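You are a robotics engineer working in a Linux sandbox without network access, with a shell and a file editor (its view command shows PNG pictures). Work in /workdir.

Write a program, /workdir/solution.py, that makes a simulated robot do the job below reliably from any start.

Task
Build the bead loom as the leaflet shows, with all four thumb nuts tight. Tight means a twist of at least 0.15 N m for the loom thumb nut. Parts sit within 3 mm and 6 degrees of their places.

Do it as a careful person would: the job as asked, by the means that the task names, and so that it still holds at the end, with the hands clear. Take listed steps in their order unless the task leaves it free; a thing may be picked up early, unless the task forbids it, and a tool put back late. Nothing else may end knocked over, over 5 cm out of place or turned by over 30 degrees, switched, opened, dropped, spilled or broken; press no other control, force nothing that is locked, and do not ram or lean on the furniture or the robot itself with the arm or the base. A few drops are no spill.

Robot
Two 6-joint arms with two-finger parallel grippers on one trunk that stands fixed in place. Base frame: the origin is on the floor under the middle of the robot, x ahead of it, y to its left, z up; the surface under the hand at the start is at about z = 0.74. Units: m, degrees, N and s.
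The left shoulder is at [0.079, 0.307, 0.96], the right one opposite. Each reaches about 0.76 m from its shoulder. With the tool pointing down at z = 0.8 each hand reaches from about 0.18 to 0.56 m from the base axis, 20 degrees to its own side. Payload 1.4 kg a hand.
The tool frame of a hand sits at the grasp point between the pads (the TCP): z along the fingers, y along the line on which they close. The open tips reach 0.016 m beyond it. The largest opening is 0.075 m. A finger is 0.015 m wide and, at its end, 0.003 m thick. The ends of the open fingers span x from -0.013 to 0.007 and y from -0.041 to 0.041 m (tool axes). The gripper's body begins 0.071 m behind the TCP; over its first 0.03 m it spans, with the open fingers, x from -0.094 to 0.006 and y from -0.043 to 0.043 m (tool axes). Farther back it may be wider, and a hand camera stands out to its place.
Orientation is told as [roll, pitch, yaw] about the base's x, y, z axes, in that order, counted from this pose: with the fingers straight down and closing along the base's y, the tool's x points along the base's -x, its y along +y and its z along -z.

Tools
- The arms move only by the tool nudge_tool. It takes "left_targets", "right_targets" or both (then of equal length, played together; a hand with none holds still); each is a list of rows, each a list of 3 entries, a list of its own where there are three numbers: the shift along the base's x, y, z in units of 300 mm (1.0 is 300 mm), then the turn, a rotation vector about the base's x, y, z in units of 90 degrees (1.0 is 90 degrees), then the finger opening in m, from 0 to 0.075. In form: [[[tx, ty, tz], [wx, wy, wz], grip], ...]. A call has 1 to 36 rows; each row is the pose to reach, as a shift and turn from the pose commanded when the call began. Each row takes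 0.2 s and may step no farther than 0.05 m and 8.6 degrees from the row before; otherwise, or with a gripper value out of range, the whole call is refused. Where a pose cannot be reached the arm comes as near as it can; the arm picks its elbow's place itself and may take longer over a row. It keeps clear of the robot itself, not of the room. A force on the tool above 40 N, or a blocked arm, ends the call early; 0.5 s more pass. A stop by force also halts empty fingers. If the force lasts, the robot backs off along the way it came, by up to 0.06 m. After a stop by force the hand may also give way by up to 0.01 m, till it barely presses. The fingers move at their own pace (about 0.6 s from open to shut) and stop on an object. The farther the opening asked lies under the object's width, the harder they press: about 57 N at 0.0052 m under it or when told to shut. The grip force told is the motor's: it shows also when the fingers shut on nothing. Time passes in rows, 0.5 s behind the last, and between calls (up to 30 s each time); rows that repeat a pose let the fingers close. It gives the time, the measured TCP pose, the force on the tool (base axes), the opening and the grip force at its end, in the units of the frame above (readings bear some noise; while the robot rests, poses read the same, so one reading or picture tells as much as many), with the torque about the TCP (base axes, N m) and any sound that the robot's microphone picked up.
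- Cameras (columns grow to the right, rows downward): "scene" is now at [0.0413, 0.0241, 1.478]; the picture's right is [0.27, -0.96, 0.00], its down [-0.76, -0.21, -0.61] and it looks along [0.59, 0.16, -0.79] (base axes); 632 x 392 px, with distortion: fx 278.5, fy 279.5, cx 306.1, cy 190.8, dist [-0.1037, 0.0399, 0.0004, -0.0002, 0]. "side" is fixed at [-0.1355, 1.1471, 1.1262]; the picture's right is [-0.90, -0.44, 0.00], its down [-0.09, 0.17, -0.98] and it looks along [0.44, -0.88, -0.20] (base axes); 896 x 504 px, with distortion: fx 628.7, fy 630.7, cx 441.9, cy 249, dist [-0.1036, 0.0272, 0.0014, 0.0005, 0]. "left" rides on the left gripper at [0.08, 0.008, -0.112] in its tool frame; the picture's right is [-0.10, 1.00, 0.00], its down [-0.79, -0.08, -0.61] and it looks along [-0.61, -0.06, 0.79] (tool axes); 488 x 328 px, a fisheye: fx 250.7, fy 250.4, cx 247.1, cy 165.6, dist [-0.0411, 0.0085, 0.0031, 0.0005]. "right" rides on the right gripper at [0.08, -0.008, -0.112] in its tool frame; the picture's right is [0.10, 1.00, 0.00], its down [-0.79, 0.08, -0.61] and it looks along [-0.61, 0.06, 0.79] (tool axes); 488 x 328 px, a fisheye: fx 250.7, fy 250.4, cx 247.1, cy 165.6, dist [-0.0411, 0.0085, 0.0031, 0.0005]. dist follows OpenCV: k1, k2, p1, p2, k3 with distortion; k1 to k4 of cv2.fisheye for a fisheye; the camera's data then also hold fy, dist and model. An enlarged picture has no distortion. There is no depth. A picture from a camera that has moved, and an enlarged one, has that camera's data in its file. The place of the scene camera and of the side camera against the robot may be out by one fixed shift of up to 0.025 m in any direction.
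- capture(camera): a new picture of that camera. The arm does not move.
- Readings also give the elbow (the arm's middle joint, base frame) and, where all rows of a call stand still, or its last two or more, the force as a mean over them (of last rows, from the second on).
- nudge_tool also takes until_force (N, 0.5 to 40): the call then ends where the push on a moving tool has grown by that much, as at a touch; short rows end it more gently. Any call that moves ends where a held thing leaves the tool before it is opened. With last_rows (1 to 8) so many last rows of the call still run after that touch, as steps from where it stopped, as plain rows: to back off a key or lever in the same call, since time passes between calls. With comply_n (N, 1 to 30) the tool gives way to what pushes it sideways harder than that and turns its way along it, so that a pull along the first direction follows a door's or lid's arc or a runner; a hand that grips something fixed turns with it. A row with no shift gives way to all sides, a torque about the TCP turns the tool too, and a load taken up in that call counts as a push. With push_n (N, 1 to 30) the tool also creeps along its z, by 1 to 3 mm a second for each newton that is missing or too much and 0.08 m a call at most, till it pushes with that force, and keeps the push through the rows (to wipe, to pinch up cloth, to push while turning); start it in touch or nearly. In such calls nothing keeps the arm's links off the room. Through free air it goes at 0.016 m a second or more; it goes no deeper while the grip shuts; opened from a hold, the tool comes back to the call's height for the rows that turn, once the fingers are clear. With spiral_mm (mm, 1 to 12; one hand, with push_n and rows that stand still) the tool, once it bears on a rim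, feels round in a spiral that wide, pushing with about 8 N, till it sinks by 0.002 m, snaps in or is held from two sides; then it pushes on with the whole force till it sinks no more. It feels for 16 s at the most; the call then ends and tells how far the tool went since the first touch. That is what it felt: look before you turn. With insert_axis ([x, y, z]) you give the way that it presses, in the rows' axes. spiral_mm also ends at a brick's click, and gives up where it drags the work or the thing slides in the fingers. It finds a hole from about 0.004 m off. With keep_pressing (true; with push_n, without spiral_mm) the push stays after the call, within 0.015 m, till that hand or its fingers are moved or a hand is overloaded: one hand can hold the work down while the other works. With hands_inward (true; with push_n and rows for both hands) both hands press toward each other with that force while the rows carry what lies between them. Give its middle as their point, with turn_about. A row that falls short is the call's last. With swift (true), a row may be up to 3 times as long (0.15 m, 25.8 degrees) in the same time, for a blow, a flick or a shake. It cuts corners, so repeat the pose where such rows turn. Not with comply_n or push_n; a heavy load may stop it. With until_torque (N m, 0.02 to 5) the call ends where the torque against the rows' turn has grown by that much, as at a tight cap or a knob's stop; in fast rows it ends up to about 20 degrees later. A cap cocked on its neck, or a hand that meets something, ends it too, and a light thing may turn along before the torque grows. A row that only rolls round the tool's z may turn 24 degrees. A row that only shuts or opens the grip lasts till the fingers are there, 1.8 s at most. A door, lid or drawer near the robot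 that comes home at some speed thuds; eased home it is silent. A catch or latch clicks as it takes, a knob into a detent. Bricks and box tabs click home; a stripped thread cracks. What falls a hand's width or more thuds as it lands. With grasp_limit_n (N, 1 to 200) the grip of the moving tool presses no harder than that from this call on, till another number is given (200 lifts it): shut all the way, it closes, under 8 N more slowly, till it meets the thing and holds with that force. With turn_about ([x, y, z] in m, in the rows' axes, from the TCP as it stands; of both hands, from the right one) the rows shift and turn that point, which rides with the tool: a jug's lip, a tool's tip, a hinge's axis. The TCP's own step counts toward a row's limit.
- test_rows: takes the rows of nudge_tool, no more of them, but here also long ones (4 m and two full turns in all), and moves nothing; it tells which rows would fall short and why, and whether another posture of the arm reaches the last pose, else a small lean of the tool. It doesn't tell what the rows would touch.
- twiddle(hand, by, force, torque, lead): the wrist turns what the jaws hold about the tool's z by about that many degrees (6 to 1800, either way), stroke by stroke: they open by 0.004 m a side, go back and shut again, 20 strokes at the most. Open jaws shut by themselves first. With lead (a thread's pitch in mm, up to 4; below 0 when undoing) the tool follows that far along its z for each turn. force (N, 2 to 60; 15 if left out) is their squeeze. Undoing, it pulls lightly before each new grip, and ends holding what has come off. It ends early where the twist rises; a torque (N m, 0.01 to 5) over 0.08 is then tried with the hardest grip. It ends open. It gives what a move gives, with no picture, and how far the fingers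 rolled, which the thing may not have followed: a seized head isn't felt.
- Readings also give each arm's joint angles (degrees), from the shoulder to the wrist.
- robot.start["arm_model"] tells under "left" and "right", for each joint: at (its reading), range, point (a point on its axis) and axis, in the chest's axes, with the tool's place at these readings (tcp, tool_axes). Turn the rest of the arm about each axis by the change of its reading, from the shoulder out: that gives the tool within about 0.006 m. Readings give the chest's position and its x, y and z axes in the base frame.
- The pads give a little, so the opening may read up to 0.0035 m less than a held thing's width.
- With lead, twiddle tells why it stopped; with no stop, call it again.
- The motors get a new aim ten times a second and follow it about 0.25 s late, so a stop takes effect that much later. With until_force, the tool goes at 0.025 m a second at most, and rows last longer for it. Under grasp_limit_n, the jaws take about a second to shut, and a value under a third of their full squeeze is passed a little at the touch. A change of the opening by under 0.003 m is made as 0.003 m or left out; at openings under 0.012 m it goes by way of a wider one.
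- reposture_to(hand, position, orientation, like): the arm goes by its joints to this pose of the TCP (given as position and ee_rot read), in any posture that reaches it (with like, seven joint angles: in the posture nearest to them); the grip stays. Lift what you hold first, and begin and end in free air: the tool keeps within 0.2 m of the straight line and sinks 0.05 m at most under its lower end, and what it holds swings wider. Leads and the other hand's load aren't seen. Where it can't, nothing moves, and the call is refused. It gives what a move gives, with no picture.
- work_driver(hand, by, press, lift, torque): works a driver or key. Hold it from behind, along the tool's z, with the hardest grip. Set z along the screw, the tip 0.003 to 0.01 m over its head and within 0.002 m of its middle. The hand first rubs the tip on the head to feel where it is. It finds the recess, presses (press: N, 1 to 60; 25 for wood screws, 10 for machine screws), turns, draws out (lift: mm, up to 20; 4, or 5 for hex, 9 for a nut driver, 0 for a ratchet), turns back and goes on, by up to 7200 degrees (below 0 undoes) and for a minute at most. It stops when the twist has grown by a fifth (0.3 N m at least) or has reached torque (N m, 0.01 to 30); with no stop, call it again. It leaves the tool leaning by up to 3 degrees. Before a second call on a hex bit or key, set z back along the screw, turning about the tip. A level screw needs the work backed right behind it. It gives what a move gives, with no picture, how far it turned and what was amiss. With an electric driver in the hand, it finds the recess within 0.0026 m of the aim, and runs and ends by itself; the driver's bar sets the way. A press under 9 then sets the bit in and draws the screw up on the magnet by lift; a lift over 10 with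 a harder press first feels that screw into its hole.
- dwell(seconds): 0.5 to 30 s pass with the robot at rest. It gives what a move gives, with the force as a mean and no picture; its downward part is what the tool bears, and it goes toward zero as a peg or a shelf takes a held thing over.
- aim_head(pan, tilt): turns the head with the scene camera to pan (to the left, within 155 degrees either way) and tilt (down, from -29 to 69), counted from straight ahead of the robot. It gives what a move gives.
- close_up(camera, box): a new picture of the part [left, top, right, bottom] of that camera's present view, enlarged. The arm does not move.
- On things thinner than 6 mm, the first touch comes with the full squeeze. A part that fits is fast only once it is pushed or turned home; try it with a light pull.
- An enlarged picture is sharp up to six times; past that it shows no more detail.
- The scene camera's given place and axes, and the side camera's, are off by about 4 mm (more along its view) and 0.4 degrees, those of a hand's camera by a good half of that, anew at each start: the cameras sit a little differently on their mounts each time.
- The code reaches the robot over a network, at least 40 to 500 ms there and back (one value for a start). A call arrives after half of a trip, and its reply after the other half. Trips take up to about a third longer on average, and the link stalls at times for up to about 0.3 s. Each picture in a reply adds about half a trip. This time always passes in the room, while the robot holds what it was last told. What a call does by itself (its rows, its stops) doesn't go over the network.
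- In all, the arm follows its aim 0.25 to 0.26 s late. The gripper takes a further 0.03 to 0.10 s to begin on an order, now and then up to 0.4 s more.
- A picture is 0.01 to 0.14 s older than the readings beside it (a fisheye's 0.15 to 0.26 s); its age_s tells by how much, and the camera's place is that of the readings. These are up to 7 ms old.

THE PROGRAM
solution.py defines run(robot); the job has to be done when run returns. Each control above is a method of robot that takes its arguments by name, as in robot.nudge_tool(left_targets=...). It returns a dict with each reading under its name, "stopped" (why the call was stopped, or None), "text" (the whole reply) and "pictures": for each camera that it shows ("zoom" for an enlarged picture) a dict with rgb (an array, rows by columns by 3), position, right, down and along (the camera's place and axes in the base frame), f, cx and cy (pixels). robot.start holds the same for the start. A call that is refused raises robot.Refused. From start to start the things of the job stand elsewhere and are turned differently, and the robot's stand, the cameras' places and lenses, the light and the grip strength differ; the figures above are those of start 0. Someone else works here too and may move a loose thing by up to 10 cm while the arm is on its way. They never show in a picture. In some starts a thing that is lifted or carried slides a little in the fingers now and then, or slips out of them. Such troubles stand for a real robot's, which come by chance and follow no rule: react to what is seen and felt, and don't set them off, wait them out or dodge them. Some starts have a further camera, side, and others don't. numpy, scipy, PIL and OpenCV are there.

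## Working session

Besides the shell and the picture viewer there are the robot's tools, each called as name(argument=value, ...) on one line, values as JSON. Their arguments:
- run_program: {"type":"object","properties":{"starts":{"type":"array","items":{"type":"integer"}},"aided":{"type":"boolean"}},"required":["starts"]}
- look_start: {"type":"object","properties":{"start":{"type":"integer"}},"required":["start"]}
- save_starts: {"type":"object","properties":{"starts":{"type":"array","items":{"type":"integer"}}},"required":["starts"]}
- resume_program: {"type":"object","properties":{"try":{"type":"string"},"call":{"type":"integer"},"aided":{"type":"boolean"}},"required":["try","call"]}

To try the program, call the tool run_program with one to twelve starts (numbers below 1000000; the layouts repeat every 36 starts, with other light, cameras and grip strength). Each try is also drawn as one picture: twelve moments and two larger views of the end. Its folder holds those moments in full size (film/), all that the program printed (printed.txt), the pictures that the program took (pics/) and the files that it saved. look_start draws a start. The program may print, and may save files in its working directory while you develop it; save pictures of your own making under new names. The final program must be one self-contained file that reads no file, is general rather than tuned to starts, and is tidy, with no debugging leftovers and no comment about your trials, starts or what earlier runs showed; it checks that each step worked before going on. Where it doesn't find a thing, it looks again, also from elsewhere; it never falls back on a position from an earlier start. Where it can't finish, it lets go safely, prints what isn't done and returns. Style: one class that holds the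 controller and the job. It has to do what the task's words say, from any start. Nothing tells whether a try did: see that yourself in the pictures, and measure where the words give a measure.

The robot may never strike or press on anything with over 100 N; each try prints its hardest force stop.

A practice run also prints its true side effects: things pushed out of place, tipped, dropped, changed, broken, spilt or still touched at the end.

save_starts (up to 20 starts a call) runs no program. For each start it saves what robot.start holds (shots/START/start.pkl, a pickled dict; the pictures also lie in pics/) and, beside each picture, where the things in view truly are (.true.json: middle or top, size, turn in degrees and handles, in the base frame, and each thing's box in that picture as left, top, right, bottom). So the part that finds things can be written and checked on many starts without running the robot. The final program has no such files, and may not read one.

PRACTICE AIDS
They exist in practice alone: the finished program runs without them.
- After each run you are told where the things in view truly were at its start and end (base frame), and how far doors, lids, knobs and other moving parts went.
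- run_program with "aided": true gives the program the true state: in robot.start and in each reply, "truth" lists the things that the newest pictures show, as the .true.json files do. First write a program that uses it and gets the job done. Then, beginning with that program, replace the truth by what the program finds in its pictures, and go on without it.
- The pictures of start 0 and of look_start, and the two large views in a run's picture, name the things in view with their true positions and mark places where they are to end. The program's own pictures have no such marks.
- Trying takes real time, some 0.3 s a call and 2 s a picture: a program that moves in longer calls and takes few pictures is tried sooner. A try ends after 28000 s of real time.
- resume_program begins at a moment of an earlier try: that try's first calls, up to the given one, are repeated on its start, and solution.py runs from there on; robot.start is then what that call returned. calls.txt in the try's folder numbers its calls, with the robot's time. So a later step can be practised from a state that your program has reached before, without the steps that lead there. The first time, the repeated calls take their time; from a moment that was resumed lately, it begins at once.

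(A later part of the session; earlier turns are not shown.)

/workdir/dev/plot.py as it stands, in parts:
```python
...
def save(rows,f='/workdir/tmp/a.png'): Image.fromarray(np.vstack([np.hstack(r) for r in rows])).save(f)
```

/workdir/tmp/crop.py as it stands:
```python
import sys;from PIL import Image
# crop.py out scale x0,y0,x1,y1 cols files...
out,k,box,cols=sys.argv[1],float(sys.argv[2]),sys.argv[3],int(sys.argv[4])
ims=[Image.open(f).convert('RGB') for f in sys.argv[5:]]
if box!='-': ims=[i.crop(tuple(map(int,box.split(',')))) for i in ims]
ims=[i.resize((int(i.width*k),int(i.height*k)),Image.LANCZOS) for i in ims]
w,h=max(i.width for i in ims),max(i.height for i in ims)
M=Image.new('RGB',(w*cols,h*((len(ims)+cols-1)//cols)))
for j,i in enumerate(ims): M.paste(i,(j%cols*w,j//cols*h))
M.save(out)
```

run_program(starts=[10,11,12,14,15,17,18,19])

```text
start 10: the program ran to its end; ended at 1616 s after 945 calls; force stops 0; side effects: none; picture: runs/029_start10/film.png
truly, at the start (base frame, m): loom base middle [0.613, -0.018, 0.788], turned -90.0 degrees; side rail middle [0.563, 0.194, 0.772], turned 0.0 degrees; warp roller middle [0.725, 0.283, 0.762], turned 95.0 degrees; spring comb middle [0.417, 0.366, 0.77], turned 38.0 degrees; side rail middle [0.563, -0.23, 0.772], turned 0.0 degrees; warp roller middle [0.663, -0.279, 0.763], turned -87.0 degrees; spring comb middle [0.477, -0.288, 0.77], turned -90.0 degrees; bearing block middle [0.627, 0.236, 0.756], turned 1.0 degrees; bearing block middle [0.658, 0.366, 0.756], turned -174.0 degrees; bearing block middle [0.57, -0.364, 0.756], turned -90.0 degrees; bearing block middle [0.626, -0.364, 0.756], turned -90.0 degrees; thread spool middle [0.458, -0.173, 0.766], turned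 -90.0 degrees; seed bead dish middle [0.407, 0.131, 0.758], turned 44.0 degrees; loom thumb nut middle [0.483, 0.362, 0.757], turned -121.0 degrees; loom thumb nut middle [0.521, 0.159, 0.757], turned -113.0 degrees; loom thumb nut middle [0.453, -0.358, 0.757], turned 0.0 degrees
truly, at the end (base frame, m): loom base middle [0.443, -0.024, 0.787], turned -90.0 degrees; side rail middle [0.431, -0.024, 0.787], turned -90.0 degrees; warp roller middle [0.472, -0.137, 0.788], turned 90.0 degrees; spring comb middle [0.472, 0.027, 0.797], turned 90.0 degrees; side rail middle [0.514, -0.025, 0.789], turned 90.0 degrees; warp roller middle [0.472, 0.087, 0.788], turned -90.0 degrees; spring comb middle [0.472, -0.076, 0.797], turned -90.0 degrees; bearing block middle [0.514, 0.088, 0.808], turned -91.0 degrees; bearing block middle [0.43, -0.136, 0.806], turned 90.0 degrees; bearing block middle [0.514, -0.137, 0.808], turned -90.0 degrees; bearing block middle [0.431, 0.087, 0.806], turned -90.0 degrees; thread spool middle [0.383, 0.016, 0.779], turned 74.0 degrees; seed bead dish middle [0.383, -0.06, 0.773], turned -123.0 degrees; loom thumb nut middle [0.514, 0.07, 0.821], turned 154.0 degrees; loom thumb nut middle [0.43, 0.07, 0.819], turned 151.0 degrees; loom thumb nut middle [0.43, -0.118, 0.819], turned 24.0 degrees
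The loom is built and its four nuts are tight.

start 11: the program ran to its end; ended at 2447 s after 1257 calls; force stops 0; side effects: loom nut on the floor; picture: runs/029_start11/film.png
truly, at the start (base frame, m): loom base middle [0.613, -0.068, 0.788], turned -90.0 degrees; side rail middle [0.59, 0.363, 0.762], turned 171.0 degrees; warp roller middle [0.565, 0.28, 0.764], turned 67.0 degrees; spring comb middle [0.42, 0.204, 0.77], turned -138.0 degrees; side rail middle [0.563, -0.28, 0.772], turned 0.0 degrees; warp roller middle [0.711, -0.335, 0.763], turned -80.0 degrees; spring comb middle [0.477, -0.338, 0.77], turned -90.0 degrees; bearing block middle [0.577, 0.109, 0.756], turned -10.0 degrees; bearing block middle [0.59, 0.151, 0.756], turned 174.0 degrees; bearing block middle [0.57, -0.414, 0.756], turned -90.0 degrees; bearing block middle [0.626, -0.414, 0.756], turned -90.0 degrees; thread spool middle [0.467, -0.184, 0.766], turned -104.0 degrees; seed bead dish middle [0.381, 0.095, 0.75], turned -156.0 degrees; loom thumb nut middle [0.405, 0.333, 0.747], turned -43.0 degrees; loom thumb nut middle [0.468, 0.124, 0.757], turned 167.0 degrees; loom thumb nut middle [0.453, -0.408, 0.757], turned 0.0 degrees
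truly, at the end (base frame, m): loom base middle [0.437, -0.01, 0.787], turned -90.0 degrees; side rail middle [0.425, -0.01, 0.787], turned 90.0 degrees; warp roller middle [0.468, 0.101, 0.788], turned 90.0 degrees; spring comb middle [0.466, 0.042, 0.797], turned -90.0 degrees; side rail middle [0.509, -0.01, 0.789], turned 90.0 degrees; warp roller middle [0.466, -0.122, 0.788], turned -89.0 degrees; spring comb middle [0.467, -0.062, 0.797], turned -90.0 degrees; bearing block middle [0.509, 0.101, 0.808], turned -90.0 degrees; bearing block middle [0.425, 0.101, 0.806], turned 91.0 degrees; bearing block middle [0.508, -0.123, 0.808], turned 89.0 degrees; bearing block middle [0.424, -0.122, 0.806], turned -90.0 degrees; thread spool middle [0.452, -0.513, 0.756], turned 166.0 degrees; seed bead dish middle [0.549, 0.239, 0.76], turned 140.0 degrees; loom thumb nut middle [0.32, 0.462, 0.007], turned -1.0 degrees; loom thumb nut middle [0.425, 0.084, 0.819], turned -44.0 degrees; loom thumb nut middle [0.508, -0.105, 0.821], turned -175.0 degrees
Setback: the nut left the fingers
Setback: the nut does not go into its place
Setback: the nut left the fingers
Setback: there is no way to take the nut
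Setback: there is no way to take the nut
Setback: there is no way to take the nut
Setback: there is no way to take the nut
Setback: there is no way to take the nut
Setback: there is no way to take the nut
Setback: there is no way to take the nut
Setback: there is no way to take the nut
Setback: there is no way to take the nut
Setback: there is no way to take the nut
Setback: there is no way to take the nut
Setback: no loose nut shows
Setback: there is no way to take the nut
Not done: nuts, dish, spool.

start 12: the program ran to its end; ended at 1446 s after 851 calls; force stops 0; side effects: none; picture: runs/029_start12/film.png
truly, at the start (base frame, m): loom base middle [0.613, 0.082, 0.788], turned -90.0 degrees; side rail middle [0.563, 0.294, 0.772], turned 0.0 degrees; warp roller middle [0.722, 0.334, 0.762], turned 167.0 degrees; spring comb middle [0.416, 0.342, 0.77], turned -105.0 degrees; side rail middle [0.616, -0.126, 0.772], turned -174.0 degrees; warp roller middle [0.628, -0.188, 0.764], turned -90.0 degrees; spring comb middle [0.477, -0.188, 0.77], turned -90.0 degrees; bearing block middle [0.567, 0.444, 0.756], turned 169.0 degrees; bearing block middle [0.58, 0.512, 0.746], turned 165.0 degrees; bearing block middle [0.57, -0.264, 0.756], turned -90.0 degrees; bearing block middle [0.626, -0.264, 0.756], turned -90.0 degrees; thread spool middle [0.477, -0.061, 0.766], turned 29.0 degrees; seed bead dish middle [0.383, 0.285, 0.75], turned 93.0 degrees; loom thumb nut middle [0.398, 0.5, 0.747], turned -161.0 degrees; loom thumb nut middle [0.386, 0.425, 0.747], turned -94.0 degrees; loom thumb nut middle [0.453, -0.258, 0.757], turned 0.0 degrees
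truly, at the end (base frame, m): loom base middle [0.433, 0.048, 0.786], turned -90.0 degrees; side rail middle [0.504, 0.047, 0.789], turned -91.0 degrees; warp roller middle [0.462, 0.159, 0.788], turned -88.0 degrees; spring comb middle [0.461, 0.099, 0.797], turned -91.0 degrees; side rail middle [0.42, 0.048, 0.787], turned -90.0 degrees; warp roller middle [0.46, -0.064, 0.788], turned -91.0 degrees; spring comb middle [0.461, -0.004, 0.797], turned -91.0 degrees; bearing block middle [0.505, 0.16, 0.808], turned 89.0 degrees; bearing block middle [0.421, 0.161, 0.806], turned 90.0 degrees; bearing block middle [0.502, -0.065, 0.808], turned -91.0 degrees; bearing block middle [0.419, -0.063, 0.806], turned -90.0 degrees; thread spool middle [0.373, 0.089, 0.779], turned -31.0 degrees; seed bead dish middle [0.373, 0.012, 0.773], turned 78.0 degrees; loom thumb nut middle [0.505, 0.142, 0.821], turned -66.0 degrees; loom thumb nut middle [0.421, 0.142, 0.819], turned -118.0 degrees; loom thumb nut middle [0.419, -0.046, 0.819], turned 5.0 degrees
The loom is built and its four nuts are tight.

start 14: the program ran to its end; ended at 1923 s after 1186 calls; force stops 0; side effects: none; picture: runs/029_start14/film.png
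truly, at the start (base frame, m): loom base middle [0.613, -0.018, 0.788], turned -90.0 degrees; side rail middle [0.563, 0.194, 0.772], turned 0.0 degrees; warp roller middle [0.671, 0.321, 0.763], turned 0.0 degrees; spring comb middle [0.477, 0.252, 0.77], turned -90.0 degrees; side rail middle [0.563, -0.23, 0.772], turned 0.0 degrees; warp roller middle [0.628, -0.288, 0.764], turned -90.0 degrees; spring comb middle [0.477, -0.288, 0.77], turned -90.0 degrees; bearing block middle [0.599, 0.257, 0.756], turned 68.0 degrees; bearing block middle [0.603, 0.407, 0.746], turned -7.0 degrees; bearing block middle [0.57, -0.364, 0.756], turned -90.0 degrees; bearing block middle [0.664, -0.377, 0.756], turned -44.0 degrees; thread spool middle [0.458, -0.173, 0.766], turned -90.0 degrees; seed bead dish middle [0.425, 0.368, 0.76], turned -157.0 degrees; loom thumb nut middle [0.386, 0.13, 0.747], turned 107.0 degrees; loom thumb nut middle [0.484, 0.331, 0.757], turned 165.0 degrees; loom thumb nut middle [0.453, -0.358, 0.757], turned 0.0 degrees
truly, at the end (base frame, m): loom base middle [0.444, 0.013, 0.787], turned -90.0 degrees; side rail middle [0.515, 0.014, 0.789], turned -90.0 degrees; warp roller middle [0.472, 0.125, 0.788], turned 89.0 degrees; spring comb middle [0.472, 0.065, 0.797], turned -90.0 degrees; side rail middle [0.431, 0.013, 0.787], turned 90.0 degrees; warp roller middle [0.475, -0.099, 0.788], turned -89.0 degrees; spring comb middle [0.472, -0.038, 0.797], turned -90.0 degrees; bearing block middle [0.515, 0.125, 0.808], turned -89.0 degrees; bearing block middle [0.431, 0.125, 0.806], turned -89.0 degrees; bearing block middle [0.515, -0.099, 0.808], turned -90.0 degrees; bearing block middle [0.431, -0.098, 0.806], turned 90.0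 degrees; thread spool middle [0.384, 0.054, 0.779], turned -150.0 degrees; seed bead dish middle [0.384, -0.022, 0.773], turned 143.0 degrees; loom thumb nut middle [0.515, 0.107, 0.821], turned -52.0 degrees; loom thumb nut middle [0.431, 0.107, 0.819], turned -144.0 degrees; loom thumb nut middle [0.515, -0.081, 0.821], turned -17.0 degrees
Setback: the fingers did not close on the block as expected
Setback: the nut does not go into its place
Setback: the nut does not go into its place
Setback: the dish does not lie as it was seen
Setback: the dish does not lie as it was seen
Setback: the dish does not lie as it was seen
The loom is built and its four nuts are tight.

start 15: the program ran to its end; ended at 1867 s after 1136 calls; force stops 0; side effects: none; picture: runs/029_start15/film.png
truly, at the start (base frame, m): loom base middle [0.613, -0.018, 0.788], turned -90.0 degrees; side rail middle [0.617, 0.209, 0.772], turned -180.0 degrees; warp roller middle [0.727, 0.261, 0.762], turned -48.0 degrees; spring comb middle [0.413, 0.397, 0.766], turned 3.0 degrees; side rail middle [0.563, -0.23, 0.772], turned 0.0 degrees; warp roller middle [0.628, -0.288, 0.764], turned -90.0 degrees; spring comb middle [0.477, -0.288, 0.77], turned -90.0 degrees; bearing block middle [0.567, 0.366, 0.756], turned 163.0 degrees; bearing block middle [0.581, 0.304, 0.756], turned 125.0 degrees; bearing block middle [0.57, -0.364, 0.756], turned -90.0 degrees; bearing block middle [0.672, -0.351, 0.756], turned 60.0 degrees; thread spool middle [0.458, -0.173, 0.766], turned -90.0 degrees; seed bead dish middle [0.472, 0.381, 0.757], turned 74.0 degrees; loom thumb nut middle [0.423, 0.234, 0.757], turned -58.0 degrees; loom thumb nut middle [0.425, 0.297, 0.757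], turned 140.0 degrees; loom thumb nut middle [0.453, -0.358, 0.757], turned 0.0 degrees
truly, at the end (base frame, m): loom base middle [0.451, 0.003, 0.787], turned -87.0 degrees; side rail middle [0.523, 0.008, 0.789], turned 93.0 degrees; warp roller middle [0.475, 0.117, 0.788], turned -88.0 degrees; spring comb middle [0.477, 0.057, 0.798], turned -86.0 degrees; side rail middle [0.438, 0.002, 0.787], turned 93.0 degrees; warp roller middle [0.486, -0.106, 0.788], turned -86.0 degrees; spring comb middle [0.482, -0.047, 0.798], turned -86.0 degrees; bearing block middle [0.515, 0.119, 0.808], turned 94.0 degrees; bearing block middle [0.432, 0.114, 0.806], turned 95.0 degrees; bearing block middle [0.529, -0.104, 0.808], turned -87.0 degrees; bearing block middle [0.445, -0.109, 0.807], turned 93.0 degrees; thread spool middle [0.389, 0.039, 0.779], turned 33.0 degrees; seed bead dish middle [0.393, -0.037, 0.774], turned -27.0 degrees; loom thumb nut middle [0.516, 0.101, 0.821], turned -34.0 degrees; loom thumb nut middle [0.433, 0.096, 0.819], turned 104.0 degrees; loom thumb nut middle [0.528, -0.086, 0.821], turned 54.0 degrees
Setback: the rail left the fingers
Setback: the rail does not lie in the fingers as expected
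Setback: the fingers did not close on a nut as expected
Setback: the fingers did not close on a nut as expected
Setback: the fingers did not close on a nut as expected
Setback: the fingers did not close on a nut as expected
Setback: a nut is not tight yet
Setback: the fingers did not close on a nut as expected
Setback: the fingers did not close on a nut as expected
The loom is built and its four nuts are tight.

start 17: the program ran to its end; ended at 1646 s after 822 calls; force stops 0; side effects: none; picture: runs/029_start17/film.png
truly, at the start (base frame, m): loom base middle [0.52, -0.021, 0.788], turned -91.0 degrees; side rail middle [0.474, 0.192, 0.772], turned -1.0 degrees; warp roller middle [0.54, 0.249, 0.764], turned -91.0 degrees; spring comb middle [0.282, 0.241, 0.76], turned 162.0 degrees; side rail middle [0.467, -0.232, 0.772], turned -1.0 degrees; warp roller middle [0.635, -0.347, 0.754], turned -176.0 degrees; spring comb middle [0.38, -0.288, 0.77], turned -91.0 degrees; bearing block middle [0.49, 0.359, 0.756], turned 66.0 degrees; bearing block middle [0.604, 0.371, 0.755], turned -150.0 degrees; bearing block middle [0.471, -0.366, 0.756], turned -91.0 degrees; bearing block middle [0.527, -0.367, 0.756], turned -91.0 degrees; thread spool middle [0.392, -0.166, 0.766], turned -31.0 degrees; seed bead dish middle [0.36, 0.39, 0.755], turned -171.0 degrees; loom thumb nut middle [0.39, 0.149, 0.757], turned -130.0 degrees; loom thumb nut middle [0.366, 0.25, 0.757], turned -64.0 degrees; loom thumb nut middle [0.354, -0.358, 0.757], turned -1.0 degrees
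truly, at the end (base frame, m): loom base middle [0.437, -0.039, 0.788], turned -91.0 degrees; side rail middle [0.425, -0.039, 0.788], turned -91.0 degrees; warp roller middle [0.468, 0.072, 0.789], turned -91.0 degrees; spring comb middle [0.467, 0.012, 0.798], turned 89.0 degrees; side rail middle [0.509, -0.041, 0.788], turned 89.0 degrees; warp roller middle [0.464, -0.152, 0.789], turned 89.0 degrees; spring comb middle [0.466, -0.092, 0.798], turned -91.0 degrees; bearing block middle [0.511, 0.072, 0.808], turned -92.0 degrees; bearing block middle [0.427, 0.073, 0.808], turned 89.0 degrees; bearing block middle [0.507, -0.153, 0.808], turned 88.0 degrees; bearing block middle [0.423, -0.151, 0.808], turned 89.0 degrees; thread spool middle [0.378, 0.001, 0.782], turned 0.0 degrees; seed bead dish middle [0.376, -0.074, 0.776], turned 102.0 degrees; loom thumb nut middle [0.427, 0.055, 0.821], turned 100.0 degrees; loom thumb nut middle [0.511, 0.053, 0.821], turned -118.0 degrees; loom thumb nut middle [0.507, -0.135, 0.821], turned -57.0 degrees
The loom is built and its four nuts are tight.

start 18: the program ran to its end; ended at 1472 s after 840 calls; force stops 0; side effects: none; picture: runs/029_start18/film.png
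truly, at the start (base frame, m): loom base middle [0.644, 0.008, 0.788], turned 87.0 degrees; side rail middle [0.563, 0.244, 0.772], turned 0.0 degrees; warp roller middle [0.628, 0.302, 0.764], turned -90.0 degrees; spring comb middle [0.403, 0.388, 0.76], turned -2.0 degrees; side rail middle [0.563, -0.18, 0.772], turned 0.0 degrees; warp roller middle [0.628, -0.238, 0.764], turned -90.0 degrees; spring comb middle [0.477, -0.238, 0.77], turned -90.0 degrees; bearing block middle [0.705, 0.39, 0.756], turned 93.0 degrees; bearing block middle [0.587, 0.454, 0.746], turned -141.0 degrees; bearing block middle [0.57, -0.326, 0.756], turned 165.0 degrees; bearing block middle [0.69, -0.285, 0.756], turned -164.0 degrees; thread spool middle [0.458, -0.123, 0.766], turned -90.0 degrees; seed bead dish middle [0.439, 0.162, 0.76], turned 96.0 degrees; loom thumb nut middle [0.523, 0.409, 0.757], turned -111.0 degrees; loom thumb nut middle [0.429, 0.28, 0.757], turned 35.0 degrees; loom thumb nut middle [0.453, -0.308, 0.757], turned 0.0 degrees
truly, at the end (base frame, m): loom base middle [0.458, 0.006, 0.787], turned 90.0 degrees; side rail middle [0.386, 0.005, 0.786], turned -90.0 degrees; warp roller middle [0.428, 0.118, 0.787], turned -90.0 degrees; spring comb middle [0.426, 0.057, 0.796], turned -90.0 degrees; side rail middle [0.47, 0.006, 0.787], turned 91.0 degrees; warp roller middle [0.428, -0.106, 0.787], turned -90.0 degrees; spring comb middle [0.428, -0.046, 0.796], turned -90.0 degrees; bearing block middle [0.385, 0.117, 0.805], turned 91.0 degrees; bearing block middle [0.469, 0.118, 0.807], turned 91.0 degrees; bearing block middle [0.471, -0.106, 0.807], turned -88.0 degrees; bearing block middle [0.386, -0.106, 0.805], turned -90.0 degrees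; thread spool middle [0.519, -0.034, 0.782], turned 31.0 degrees; seed bead dish middle [0.518, 0.043, 0.776], turned -9.0 degrees; loom thumb nut middle [0.385, 0.1, 0.818], turned 120.0 degrees; loom thumb nut middle [0.469, 0.1, 0.82], turned 46.0 degrees; loom thumb nut middle [0.386, -0.088, 0.818], turned 33.0 degrees
Setback: the roller does not lie as it was seen
Setback: the fingers did not close on a nut as expected
The loom is built and its four nuts are tight.

start 19: the program ran to its end; ended at 1471 s after 836 calls; force stops 0; side effects: none; picture: runs/029_start19/film.png
truly, at the start (base frame, m): loom base middle [0.513, 0.032, 0.788], turned -90.0 degrees; side rail middle [0.463, 0.244, 0.772], turned 0.0 degrees; warp roller middle [0.528, 0.302, 0.764], turned -90.0 degrees; spring comb middle [0.285, 0.344, 0.76], turned 176.0 degrees; side rail middle [0.504, -0.177, 0.772], turned -1.0 degrees; warp roller middle [0.573, -0.312, 0.763], turned -176.0 degrees; spring comb middle [0.377, -0.238, 0.77], turned -90.0 degrees; bearing block middle [0.477, 0.356, 0.756], turned 129.0 degrees; bearing block middle [0.619, 0.397, 0.754], turned 115.0 degrees; bearing block middle [0.47, -0.314, 0.756], turned -90.0 degrees; bearing block middle [0.63, -0.303, 0.749], turned -95.0 degrees; thread spool middle [0.358, -0.123, 0.766], turned -90.0 degrees; seed bead dish middle [0.318, 0.458, 0.75], turned -21.0 degrees; loom thumb nut middle [0.304, 0.181, 0.749], turned 32.0 degrees; loom thumb nut middle [0.39, 0.414, 0.757], turned -135.0 degrees; loom thumb nut middle [0.353, -0.308, 0.757], turned 0.0 degrees
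truly, at the end (base frame, m): loom base middle [0.425, 0.014, 0.788], turned -89.0 degrees; side rail middle [0.497, 0.015, 0.788], turned -89.0 degrees; warp roller middle [0.454, 0.127, 0.789], turned -89.0 degrees; spring comb middle [0.455, 0.067, 0.798], turned 91.0 degrees; side rail middle [0.413, 0.014, 0.788], turned 90.0 degrees; warp roller middle [0.457, -0.097, 0.789], turned -89.0 degrees; spring comb middle [0.455, -0.037, 0.798], turned -89.0 degrees; bearing block middle [0.496, 0.127, 0.808], turned 91.0 degrees; bearing block middle [0.413, 0.126, 0.808], turned 90.0 degrees; bearing block middle [0.499, -0.097, 0.808], turned -89.0 degrees; bearing block middle [0.414, -0.098, 0.808], turned -90.0 degrees; thread spool middle [0.365, 0.054, 0.782], turned 61.0 degrees; seed bead dish middle [0.365, -0.022, 0.776], turned 131.0 degrees; loom thumb nut middle [0.413, 0.108, 0.821], turned 64.0 degrees; loom thumb nut middle [0.497, 0.109, 0.821], turned 51.0 degrees; loom thumb nut middle [0.498, -0.079, 0.821], turned 140.0 degrees
Setback: the roller left the fingers
Setback: the block does not lie as it was seen
The loom is built and its four nuts are tight.
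```

```bash
cd /workdir; python3 tmp/lg.py 029; cat tmp/f.sh tmp/raw.py
```

```text
== 10 t=1615: spo~R <52 world s0.49 -1 -1 -4 -1 -0 0> dis~L <65 near s0.59 1 -0 -0 1 -2 0> rai0R rai1L <142 held s0.48 -1 -0 -2 -0 -0 -0>x rol0R <170 world s0.52 1 1 5 1 -0 -0>x rol~L(c6) {210 gone [(roller)] new [roller[504 441 754]m0.91]} rol1L com1R com0L blo1R blo0Lx blo2R <360 world s0.5 1 0 5 0 0 -0> blo3L <384 held s0.46 -3 -0 -1 0 0 0>xxxxxxx nut1R T1#14 nut0L <533 near s0.51 0 0 0 -2 -1 -0> <539 held s0.39 -2 -0 -1 0 -0 0> <541 held s0.37 -2 -0 -0 0 0 0>xxxx <561 held s0.38 -2 -0 -0 0 0 0> T0#18 nut3R!xxx T3#14 nut2L <790 held s0.42 -2 -0 -1 -0 0 0> <792 held s0.47 -2 -0 -1 0 0 0> <795 held s0.46 -2 -0 -1 0 0 0> T2#14 dis0Lxxxx spo0R
== 11 t=2443: nut~L spo~R dis~L <91 held s0.53 -2 -0 -0 -0 -0 0> {102 gone [(dish)] new [dish[516 223 750. ]m0.85]} blo~L rai0R rai1Lxx rol0L rol1R(c4)x com1R <273 held s0.36 2 -0 2 -0 -3 -0> com0L blo0L!! blo1R blo2L <396 held s0.53 -4 -0 -1 -0 -0 -0> blo3R!! nut1Rxx T1#14 nut0L <570 stop  {} stopped in row 5 (left hand): the held thing left the tool; > !!570 the nut left the fingers!! nut0Lxxxx!xxxxxxxxxxx !!662 the nut does not go into its place!! {674 new [nut[458.  237 750. ]m0.74]} nut0L <683 stop  {} stopped in row 5 (left hand): the held thing left the tool; > !!683 the nut left the fingers!! {690 gone [(dish), (nut)] new [dish[537 230 750]m0.85, nut[490 208 764. ]m0.86]} nut0R!x T0#13 nut~L(c10) {817 gone [(nut)] new [nut[455.  269 760]m0.79]} nut~L(c5) nut2L T2#13 !!951 there is no way to take the nut!! {957 gone [(nut)]} !!975 there is no way to take the nut!! {981 gone [(nut)]} !!999 there is no way to take the nut!! {1005 gone [(nut)]} !!1023 there is no way to take the nut!! {1029 gone [(nut)]} !!1047 there is no way to take the nut!!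 {1053 gone [(nut)]} !!1071 there is no way to take the nut!! {1077 gone [(nut)]} !!1095 there is no way to take the nut!! {1101 gone [(nut)]} !!1119 there is no way to take the nut!! {1125 gone [(nut)]} !!1143 there is no way to take the nut!! {1149 gone [(nut)]} !!1167 there is no way to take the nut!! {1173 gone [(nut)]} !!1191 there is no way to take the nut!! {1197 gone [(nut)]} !!1227 no loose nut shows!! !!1251 there is no way to take the nut!! {1257 gone [(nut)]}
== 12 t=1445: spo~R rai0Lxx rai1R rol1Rxxx rol~L(c5) rol0L com0L com1R! blo1R blo0L!x blo2L blo3R <395 held s0.52 -1 0 0 -0 2 0> nut0L T0#13 nut1R T1#15 nut2L <613 held s0.42 -2 -0 -1 0 0 0> <615 held s0.44 -2 -0 -1 0 0 0> <622 held s0.43 -2 -0 -1 0 0 0> T2#13 nut3R T3#14 dis0L spo0Rx
== 14 t=1922: nut~L <50 world s0.44 -7 -1 8 0 0 -0> spo~R rai0L!xx rai1R <151 held s0.52 -2 -0 -2 0 -1 -0>xx rol1R rol0L com0L!!! com1R blo0L blo1R !!323 the fingers did not close on the block as expected!! {332 gone [(block)] new [block[ 597 -284  750]m0.96]} blo1R <340 held s0.45 -1 -0 0 -0 2 0> <342 held s0.45 -1 -0 0 -0 2 0> blo2Lxxx blo3Rx nut0Lxxxxxxxxxxxxxxxx !!500 the nut does not go into its place!! nut0L T0#13 nut1R!!!!!!!!!! T1#15 nut3R T3#13 nut2L <877 world s0.55 -3 -2 6 0 1 1>xxxx!xxx!!!!!!!! !!985 the nut does not go into its place!! {999 gone [(nut)] new [nut[493 314.  750. ]m0.96]} nut2Lx! T2#14 dis0L <1108 world s0.43 -6 -2 -2 1 -0 0> !!1108 the dish does not lie as it was seen!! {1115 gone [(dish)] new [dish[433 358 740]m0.78]} dis0L <1117 world s0.43 -6 -1 -3 1 -0 0> !!1117 the dish does not lie as it was seen!! {1124 gone [(dish)] new [dish[433 358 740]m0.79]} dis0L <1126 world s0.42 -5 -2 -3 1 -0 0> !!1126 the dish does not lie as it was seen!! {1133 gone [(dish)] new [dish[433 358 740]m0.79]} dis0L <1135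 world s0.43 -6 -1 -3 1 -0 0> spo0R
== 15 t=1866: spo~R rai0Lxxx {124 gone [(roller)] new [roller[740 259 761]m0.91]} rai1R <133 stop  {} stopped in row 5 (right hand): the held thing left the tool;> !!133 the rail left the fingers!! {140 new [rail[ 565 -240  750. ]m0.97]} rai1R <149 held s0.23 0 -0 1 -0 -1 -0> <151 held s0.22 0 -0 1 -0 -1 -0> !!151 the rail does not lie in the fingers as expected!! rai1R <166 near s0.56 -3 -0 -0 -0 2 0> <174 held s0.51 -0 -0 2 -0 -3 -0> rol1Rx rol0L(c5)x com0L com1R blo0L blo1R <341 held s0.35 -1 0 0 0 2 -0> <343 held s0.36 -1 0 0 0 2 -0> <350 held s0.4 -1 0 -0 -0 2 -0> blo2L blo3R(c3) <397 held s0.47 -2 -0 0 -0 -0 0>xxxx <415 held s0.47 -2 0 -0 -0 -0 0> nut0L T0#13 nut1Rxx T1#2 !!576 the fingers did not close on a nut as expected!! T1#4 !!611 the fingers did not close on a nut as expected!! T1#1 !!633 the fingers did not close on a nut as expected!! T1 <670 world s0.44 -5 -1 -6 -1 1 -0>#3 !!684 the fingers did not close on a nut as expected!! T1 <700 world s0.44 -9 -2 -10 -1 2 -0>#2 <711 world s0.46 0 4 9 1 -2 -1> !!711 a nut is not tight yet!! T1 <721 world s0.44 2 2 5 -0 -0 0> <723 world s0.47 -1 -2 -4 0 0 -0>#18 !!799 the fingers did not close on a nut as expected!! T1#1 !!821 the fingers did not close on a nut as expected!! T1 <837 world s0.44 -5 -1 -5 -1 1 0>#8 <871 world s0.46 1 1 9 1 -2 -1> nut2Lxx T2#13 nut3R! T3#13 dis0L spo0R
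== 17 t=1642: spo~R rai0R rai1L <107 near s0.56 -3 0 1 0 2 0> rol0L rol1R(c4) com1R com0L blo1R blo0Lxxx blo3Rx blo2L nut1R! T1#13 nut0L!! T0#16 nut2Lxxx T2#13 nut3R! T3#13 dis0L <774 near s0.55 -0 -1 -0 -2 1 -0> spo0R
== 18 t=1471: spo~R {62 gone [(nut)] new [nut[528 425 750. ]m0.71]} dis~L {81 gone [(nut)] new [nut[528 425 750. ]m0.71]} {102 gone [(nut)] new [nut[528 425 750. ]m0.71]} rai1R <111 world s0.58 0 2 6 -0 1 -0> <119 world s0.59 0 1 -5 1 -1 0> {128 gone [(nut)] new [nut[528 425 750. ]m0.71]} rai0L <139 held s0.5 -3 -0 -2 0 -0 -0> {154 gone [(nut)] new [nut[528 425 750. ]m0.71]} rol0R {183 gone [(nut)] new [nut[528 425 750. ]m0.71]} rol1L <185 world s0.3 -4 5 1 -1 -1 -2> <185 near s0.19 -4 -0 0 0 -1 -0> !!185 the roller does not lie as it was seen!! {192 gone [(roller), (nut)] new [roller[577 323.  764]m0.95, nut[528 425 750. ]m0.71]} rol1L {221 gone [(nut)] new [nut[528 425 750. ]m0.72]} com1L {248 gone [(nut)] new [nut[528 425 750. ]m0.72]} com0R {274 gone [(nut)] new [nut[528 425 750. ]m0.72]} blo2R {301 gone [(nut)] new [nut[528 425 750. ]m0.71]} blo3L {330 gone [(nut)] new [nut[528 425 750. ]m0.71]} blo0R <340 held s0.45 -3 -0 -0 -0 1 -0> <342 held s0.49 -3 -0 -0 0 1 -0> <346 held s0.48 -3 -0 -0 0 1 0> {355 gone [(nut)] new [nut[528 425 750. ]m0.71]} blo1L(c3) {382 gone [(nut)] new [nut[528 425 750. ]m0.71]} nut2R {406 gone [(nut)] new [nut[528 425 750. ]m0.72]} T2#10 !!455 the fingers did not close on a nut as expected!! {464 gone [(nut)] new [nut[528 425 750. ]m0.72]} T2#3 {492 gone [(nut)] new [nut[528 425 750. ]m0.71]} nut3Lxxx {529 gone [(nut)] new [nut[528 425 750. ]m0.71]} T3#14 {601 gone [(nut)] new [nut[528 425 750. ]m0.72]} nut0R {626 gone [(nut)] new [nut[528 425 750. ]m0.71]} T0#14 {698 gone [(nut)] new [nut[528 425 750. ]m0.71]} nut1L <708 held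 s0.44 -2 0 -0 -0 1 0> T1#13 dis0L <800 held s0.53 -2 -0 1 0 -1 -0> spo0R
== 19 t=1470: spo~R rai0L rai1R rol1R <151 held s0.38 -2 -0 0 -0 1 -0> rol0L <169 stop  {} stopped in row 1 (left hand): the held thing left the tool; > !!169 the roller left the fingers!! {176 new [roller[532 288 765]m0.93]} rol0L com1R com0L blo1R blo0L!! blo2L(c5) <322 held s0.41 2 0 1 -0 -0 0> <324 held s0.41 2 0 1 -0 0 0> <331 held s0.52 2 -0 1 -0 -0 0> blo~R(c6) blo3R !!364 the block does not lie as it was seen!! {371 gone [(block)] new [block[ 448 -171  750. ]m0.96]} blo3R nut0L T0#13 nut1R T1#14 nut3R T3#13 nut2L(c4)xxxxx T2#13 dis0L spo0R
# f.sh try start from to
awk -F'[][]' -v a=$3 -v b=$4 '$2>=a && $2<=b' /workdir/runs/$1_start$2/log.txt | grep -v ' stop ' | sed 's/"[a-z]* joints allow[^"]*",//; s/the commanded pose.*//; s/.the [a-z]* tool went since the first touch//; s/stopped in row 2//; s/  */ /g; s/\[ /[/g' | cut -c1-${5:-200}; echo
"""raw.py out scale box|- cols run:call ... : raw hand pictures ('+' after call = annotated)"""
import sys,glob,subprocess
fs=[]
for a in sys.argv[5:]:
    run,c=a.split(':')
    if c.endswith('+'): fs.append(f'runs/{run}/v{int(c[:-1]):04d}.jpg');continue
    calls=[int(l.split()[0]) for l in open(f'runs/{run}/calls.txt') if 'close_up' in l]
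    fs.append(sorted(glob.glob(f'runs/{run}/pics/*_zoom.png'),key=lambda f:int(f.split('/')[-1].split('_')[0]))[calls.index(int(c))])
subprocess.run(['python3','tmp/crop.py',*sys.argv[1:5],*fs])
```

```bash
cd /workdir; bash tmp/f.sh 029 11 555 700 170 | grep -v settle | head -70; grep -n "^ *5[67][0-9] " runs/029_start11/calls.txt | cut -c1-150 | head -12
```

```text
[561] SURVEY t 865 16 base [427.4 -19.9 748.5] [1.5 -0.1 -90.4] gone [] new []
[561] CARRY nut [393.6 324.8 740. ] -> 0 left cost 0.0 tilt 5 grasp [-0.6 0. 20.1] q [-1. 42. 101. 40. 2. -42.] [-19. 55. 59. 65. -6. 96.]
[563] held s0.53 n57 [0.1 0. -0.6 -0. 0. -0. ]
[563] world s0.55 n154 [-0.3 -0.2 -1.9 0.7 1.3 -0.6]
[563] near s0.47 n52 [-0. -0. 0. 0. -0. 0.]
[567] feel 1.7 [-0.9 0.1 1.7 0.1 -0.1 -0.1] [0.5, -0.5, 1.0]
[568] shut [0.0191]
[570] SETBACK RuntimeError('the nut left the fingers')
[577] SURVEY t 886 15 base [427.5 -19.9 748.4] [1.5 -0.1 -90.4] gone [] new []
[577] CARRY nut [460. 240. 750.] -> 0 left cost 0.0 tilt 5 grasp [-0.6 0. 20.1] q [1. 44. 94. 42. -6. 91.] [-19. 55. 58. 65. -6. 96.]
[579] world s0.55 n281 [-0. 1.3 -0.9 0.4 0.5 -0.1]
[579] near s0.61 n52 [0. 0. -0. 0. -0. -0.]
[582] feel -0.4 [1.1 -0.5 -0.3 -0.1 -0. -0.1] [-0.5, 0.1, -0.2]
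[583] shut [0.0194]
[586] held s0.48 n61 [1.5 -0. 0.2 0. -0.1 0. ]
[586] world s0.49 n256 [0.7 -0.9 -0.2 -0.5 0.4 -0.2]
[588] held s0.49 n61 [1.5 -0. 0.1 0. 0. 0. ]
[588] world s0.48 n240 [0.7 3.3 -0.4 -0.2 0.3 0.3]
[593] dip 0 ON -1.1 [0. 0.3] [0.2, -0.6, 2.4]
[597] dip 1 ON -1.3 [0.4 -0.9] [2.3, -1.1, 2.8]
[600] dip 2 ON -1.2 [0.8 -1.3] [1.8, -0.5, 3.1]
[604] dip 3 ON -1.3 [0.9 2.7] [-0.3, -0.8, 2.3]
[607] held s0.47 n61 [1.5 -0. 0.1 0. -0.1 0. ]
[607] world s0.49 n254 [-0.3 -3.7 1.6 0.1 -0.4 -0.2]
[610] dip 4 in -2.8 [-4.3 0. ] [-1.8, 0.6, 0.1]
[612] feel 9.9 [-1.9 0.8 9.8 -0.2 0.5 0.1] [-2.7, 1.5, -0.9]
[613] held s0.48 n62 [1.4 -0. 0. -0. 0. 0. ]
[613] world s0.48 n249 [-0.7 0.8 -1.3 0.2 0.1 -0.1]
[617] dip 5 ON -1.3 [2.4 -1.6] [0.4, -0.5, 3.4]
[621] dip 6 ON -1.5 [-1.6 2.7] [1.5, -0.6, 2.4]
[625] dip 7 ON -2.0 [-1.3 -2.8] [-3.5, 3.0, 1.2]
[628] held s0.48 n62 [1.4 -0. 0.1 0. -0. 0. ]
[628] world s0.49 n242 [0.9 1.9 0.2 -0.1 0.1 0.3]
[631] dip 8 ON -1.7 [4.6 1.5] [-2.1, 1.0, 1.6]
[635] dip 9 ON -2.0 [-3.3 1.4] [-1.0, 1.4, 2.8]
[639] dip 10 ON -1.6 [2.1 -3.9] [0.1, 0.5, 2.0]
[643] dip 11 ON -1.4 [0.9 2.8] [1.5, 0.6, 2.4]
[646] held s0.47 n61 [1.4 0. 0.1 0. -0.1 0. ]
[646] world s0.48 n250 [-1.2 -2.3 0. -0. 0.1 -0.2]
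[649] dip 12 ON -1.8 [-3.6 -1.8] [-1.9, 0.7, 1.6]
[653] dip 13 ON -1.5 [5.3 -0.8] [0.1, -0.3, 1.7]
[657] dip 14 ON -2.1 [-3.4 1.4] [-3.8, 1.1, 3.1]
[661] dip 15 ON -1.4 [-1.8 -3.4] [1.3, -1.0, 2.6]
[662] SETBACK RuntimeError('the nut does not go into its place')
[665] feel -0.6 [-1.6 -0.5 -0.7 0.1 -0. 0.1] [-0.4, -0.3, 1.1]
[674] SURVEY t 994 16 base [427.5 -20. 748.4] [1.5 -0.1 -90.4] gone [] new ['nut[458. 237.6 750. ]m0.74']
[674] CARRY nut [460. 240. 750.] -> 0 left cost 0.3 tilt 5 grasp [-0.6 0. 20.1] q [-1. 53. 77. 53. -5. 48.] [-19. 55. 58. 65. -6. 96.]
[676] world s0.53 n265 [-0.9 0.2 -0.9 0.6 0.3 -0.2]
[676] near s0.59 n53 [0. 0. 0. 0. -0.1 0. ]
[680] feel -0.3 [1.5 0.2 -0.2 -0.1 -0.1 -0.3] [0.7, -0.6, 0.4]
[681] shut [0.0191]
[683] SETBACK RuntimeError('the nut left the fingers')
[690] SURVEY t 1016 15 base [427.6 -20. 748.3] [1.5 -0.1 -90.4] gone [('dish', None), ('nut', None)] new ['dish[537.6 230.5 750.1]m0.85', 'nut[490.8 208.5 764. ]m0.86']
[690] CARRY nut [501.4 -416.6 750. ] -> 0 right cost 1.2 tilt 30 grasp [-7.5 0. 19.6] q [-10. 42. 100. 14. -14. -29.] [39. 60. 52. 38. 4. 7.]
[692] world s0.58 n230 [-0.2 0.2 -0.2 -1.1 0. -0.1]
[692] near s0.59 n57 [-0.3 0.2 0. 0.2 0.1 0. ]
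[696] feel -1.1 [-0.2 -0.5 -1.1 0. -0.1 -0.1] [1.2, 0.1, 0.4]
[697] shut [0.0194]
[700] held s0.48 n62 [-1. -0.1 -0.3 0. 0.1 -0. ]
[700] world s0.46 n218 [0.5 1.7 3.9 0.6 -0.3 -0.2]

560:560 865.5 s close_up
561:561 865.7 s close_up
562:562 872.3 s nudge_tool
563:563 872.4 s close_up
564:564 874.9 s nudge_tool
565:565 875.9 s nudge_tool
566:566 876.9 s nudge_tool
567:567 878.8 s nudge_tool
568:568 879.8 s nudge_tool
569:569 880.8 s nudge_tool
570:570 882.9 s nudge_tool
571:571 886.3 s nudge_tool
```

```bash
cd /workdir; ls runs/029_start11/s0[5678]*.jpg; python3 - <<'E'
from PIL import Image
import glob
fs=[f'runs/029_start11/s{n:04d}.jpg' for n in (562,577,674,690)]
import os
al=sorted(glob.glob('runs/029_start11/s0*.jpg'))
fs=[min(al,key=lambda f:abs(int(f[-8:-4])-n)) for n in (562,577,674,690)];print(fs)
ims=[Image.open(f).crop((100,150,900,700)) for f in fs]
W=Image.new('RGB',(1600,1100))
for i,m in enumerate(ims): W.paste(m,(i%2*800,i//2*550))
W.save('tmp/a.jpg',quality=85)
E
```

```text
runs/029_start11/s0561.jpg
runs/029_start11/s0577.jpg
runs/029_start11/s0674.jpg
runs/029_start11/s0690.jpg
runs/029_start11/s0729.jpg
runs/029_start11/s0797.jpg
runs/029_start11/s0817.jpg
runs/029_start11/s0839.jpg
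runs/029_start11/s0865.jpg
['runs/029_start11/s0561.jpg', 'runs/029_start11/s0577.jpg', 'runs/029_start11/s0674.jpg', 'runs/029_start11/s0690.jpg']
```

View /workdir/tmp/a.jpg

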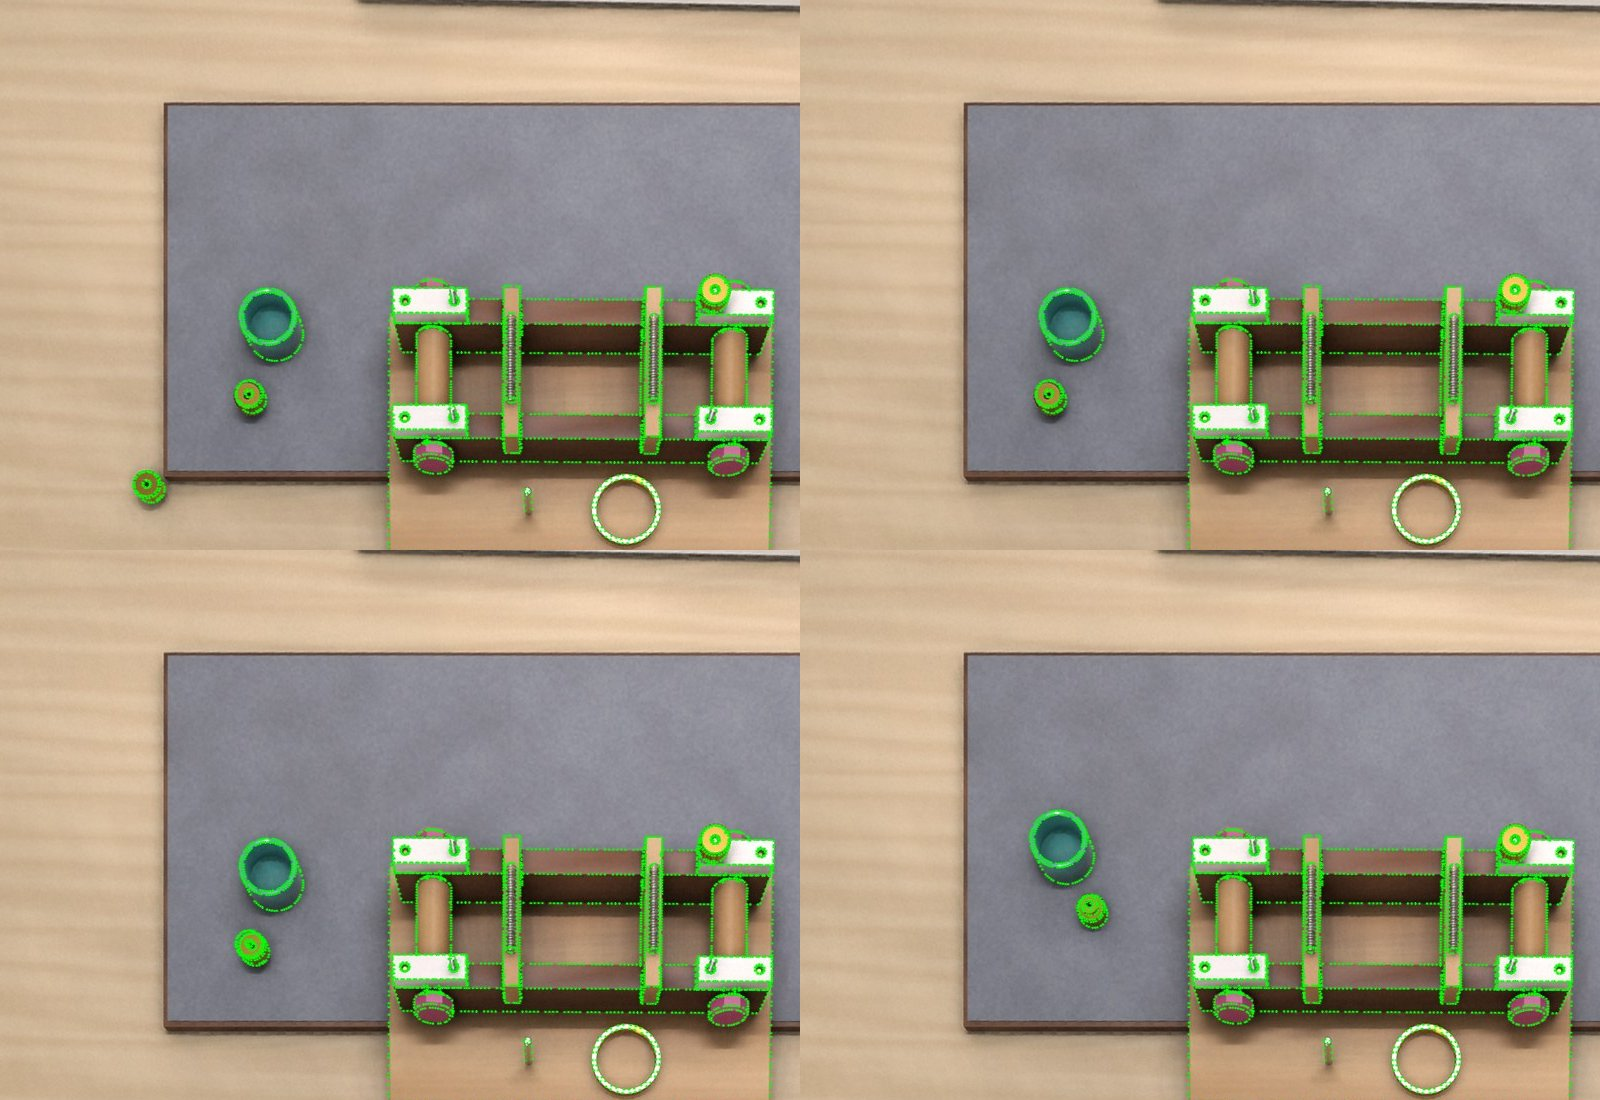

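```bash
cd /workdir; python3 tmp/raw.py tmp/a.jpg 1 - 3 029_start11:588+ 029_start11:607+ 029_start11:613+ 029_start14:$(grep -n held runs/029_start14/log.txt | awk -F'[][]' '$2>440 && $2<500{print $2}' | sed -n 2p)+ 029_start14:$(grep -n held runs/029_start14/log.txt | awk -F'[][]' '$2>440 && $2<500{print $2}' | sed -n 3p)+ 029_start14:$(grep -n held runs/029_start14/log.txt | awk -F'[][]' '$2>900 && $2<985{print $2}' | sed -n 3p)+; python3 -c "
from PIL import Image;print(Image.open('/workdir/tmp/a.jpg').size)"; bash tmp/f.sh 029 14 412 545 150 | grep -v settle
```

```text
(1464, 976)
[413] feel 4.4 [0.6 -0.1 4.4 0.3 -0.2 -0.2] [0.2, -0.8, 7.6]
[414] held s0.43 n49 [-1.7 -0.1 -0.2 0.1 0.2 0.1]
[414] world s0.45 n161 [0.1 -0.4 -0.2 -0.1 0.1 -0.1]
[423] SURVEY t 646 16 base [447.3 -0.8 748.5] [1.6 -0.1 -89.8] gone [] new []
[423] CARRY nut [480. 420. 740.] -> 0 left cost 0.0 tilt 0 grasp [-1.5 0. 20. ] q [24. 52. 80. 46. -3. 66.] [-17. 52. 62. 63. -3. 93.]
[425] world s0.41 n242 [0. 1.4 0.5 0. 0.2 -0.4]
[425] near s0.53 n53 [-0. -0.1 0.2 0.1 0. -0. ]
[427] feel 0.4 [-0.2 0.3 0.4 -0.1 0.1 -0.1] [-0.1, -0.7, 1.0]
[428] shut [0.0199]
[431] held s0.48 n65 [-0.1 0. -0.2 0. 0.2 -0. ]
[431] world s0.51 n256 [1.2 0.7 -0.3 -0.5 0.8 -0. ]
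[433] held s0.46 n64 [-0.1 0. -0.1 0. 0.1 -0. ]
[433] world s0.50 n249 [0.6 1.2 0.1 -0.1 0.1 0.2]
[436] dip 0 ON -0.9 [1. -0.5] [1.5, 0.4, 2.7]
[440] dip 1 ON -1.3 [-0.5 -0.6] [-0.1, 0.3, 2.9]
[443] dip 2 ON -1.1 [0.9 -2.1] [0.8, 0.4, 3.1]
[447] dip 3 ON -1.1 [1.1 2.4] [1.8, 0.1, 3.4]
[450] held s0.46 n65 [-0.1 0. -0.1 0. -0. -0. ]
[450] world s0.51 n251 [-1.2 -2.4 -0.1 0.1 0.2 -0.3]
[453] dip 4 ON -1.2 [-2.8 -0.9] [-0.5, 1.1, 1.1]
[457] dip 5 ON -0.9 [2.2 -2.9] [1.3, -1.2, 3.8]
[460] dip 6 ON -1.1 [-0.8 2.3] [0.3, -0.8, 2.4]
[464] dip 7 ON -1.0 [-1.5 -2.9] [2.0, -0.1, 2.7]
[467] held s0.47 n65 [-0.1 0.1 -0.1 0. 0.1 -0. ]
[467] world s0.50 n250 [1. 2.3 0.2 -0. -0.1 0.2]
[470] dip 8 ON -1.1 [4.4 -0.2] [2.3, -0.4, 2.7]
[474] dip 9 ON -1.2 [-2.9 1.4] [1.8, -0.5, 3.2]
[477] dip 10 ON -1.2 [2.3 -3.6] [1.3, -1.1, 2.3]
[481] dip 11 ON -1.5 [1.8 2.6] [1.1, -0.1, 2.6]
[484] held s0.46 n65 [-0.1 0. -0.1 0. 0.1 -0. ]
[484] world s0.50 n246 [-1.1 -2.3 0.2 -0. 0.1 -0.2]
[487] dip 12 ON -1.6 [-3.1 -1.5] [1.4, -0.3, 2.3]
[491] dip 13 ON -1.4 [4.7 -2.3] [0.8, -1.3, 2.1]
[495] dip 14 ON -1.6 [-2.5 2.6] [1.0, -1.2, 3.2]
[499] dip 15 ON -1.3 [-0.2 -5.5] [1.9, -0.3, 3.9]
[500] SETBACK RuntimeError('the nut does not go into its place')
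[503] feel 0.3 [0.2 0.3 0.2 -0.1 -0.2 0.1] [0.6, 0.8, 0.7]
[512] SURVEY t 754 16 base [447.4 -0.8 748.4] [1.7 -0.1 -89.9] gone [] new []
[512] CARRY nut [480. 420. 740.] -> 0 left cost 0.0 tilt 0 grasp [-1.5 0. 20. ] q [13. 49. 86. 43. -3. -88.] [-17. 52. 62. 63. -3. 93.]
[514] world s0.52 n170 [1. -1.5 -0.9 1.1 0.4 -0.5]
[514] near s0.55 n53 [-0. 0.1 0.2 -0. -0. 0.1]
[516] feel 0.2 [-1.4 -0.2 0.2 0. 0.1 -0. ] [-0.1, -0.1, -0.3]
[517] shut [0.0191]
[520] held s0.45 n59 [-0.1 -0. -0.3 0. -0.1 0. ]
[520] world s0.50 n253 [1.5 1.1 0.6 -0.5 0.7 0.2]
[522] held s0.44 n59 [-0.1 -0. -0.3 0. -0.1 0. ]
[522] world s0.51 n244 [0. 0.4 -0.9 -0. 0.2 0.1]
[527] dip 0 in -3.2 [1.2 -0.1] [1.0, -0.5, 0.7]
[528] feel 1.5 [-0.9 -0.3 1.5 -0.2 0.2 -0.1] [-2.1, 0.8, 0.3]
[529] held s0.43 n60 [0.2 0. -0.3 0. -0.3 -0. ]
[529] world s0.48 n237 [-0.1 -0.2 -0.1 0.1 -0. -0.1]
[538] SURVEY t 794 16 base [447.7 -0.7 748.3] [1.7 -0.1 -89.9] gone [] new []
[538] TIGHTEN 0
[541] world s0.47 n176 [0.7 0.6 0.7 0.1 0.3 0.1]
[543] world s0.48 n235 [0.5 0.2 -0.2 0.2 0. 0.3]
[545] world s0.45 n263 [-0.5 1. 0.6 -0.8 0.1 -0.2]
```

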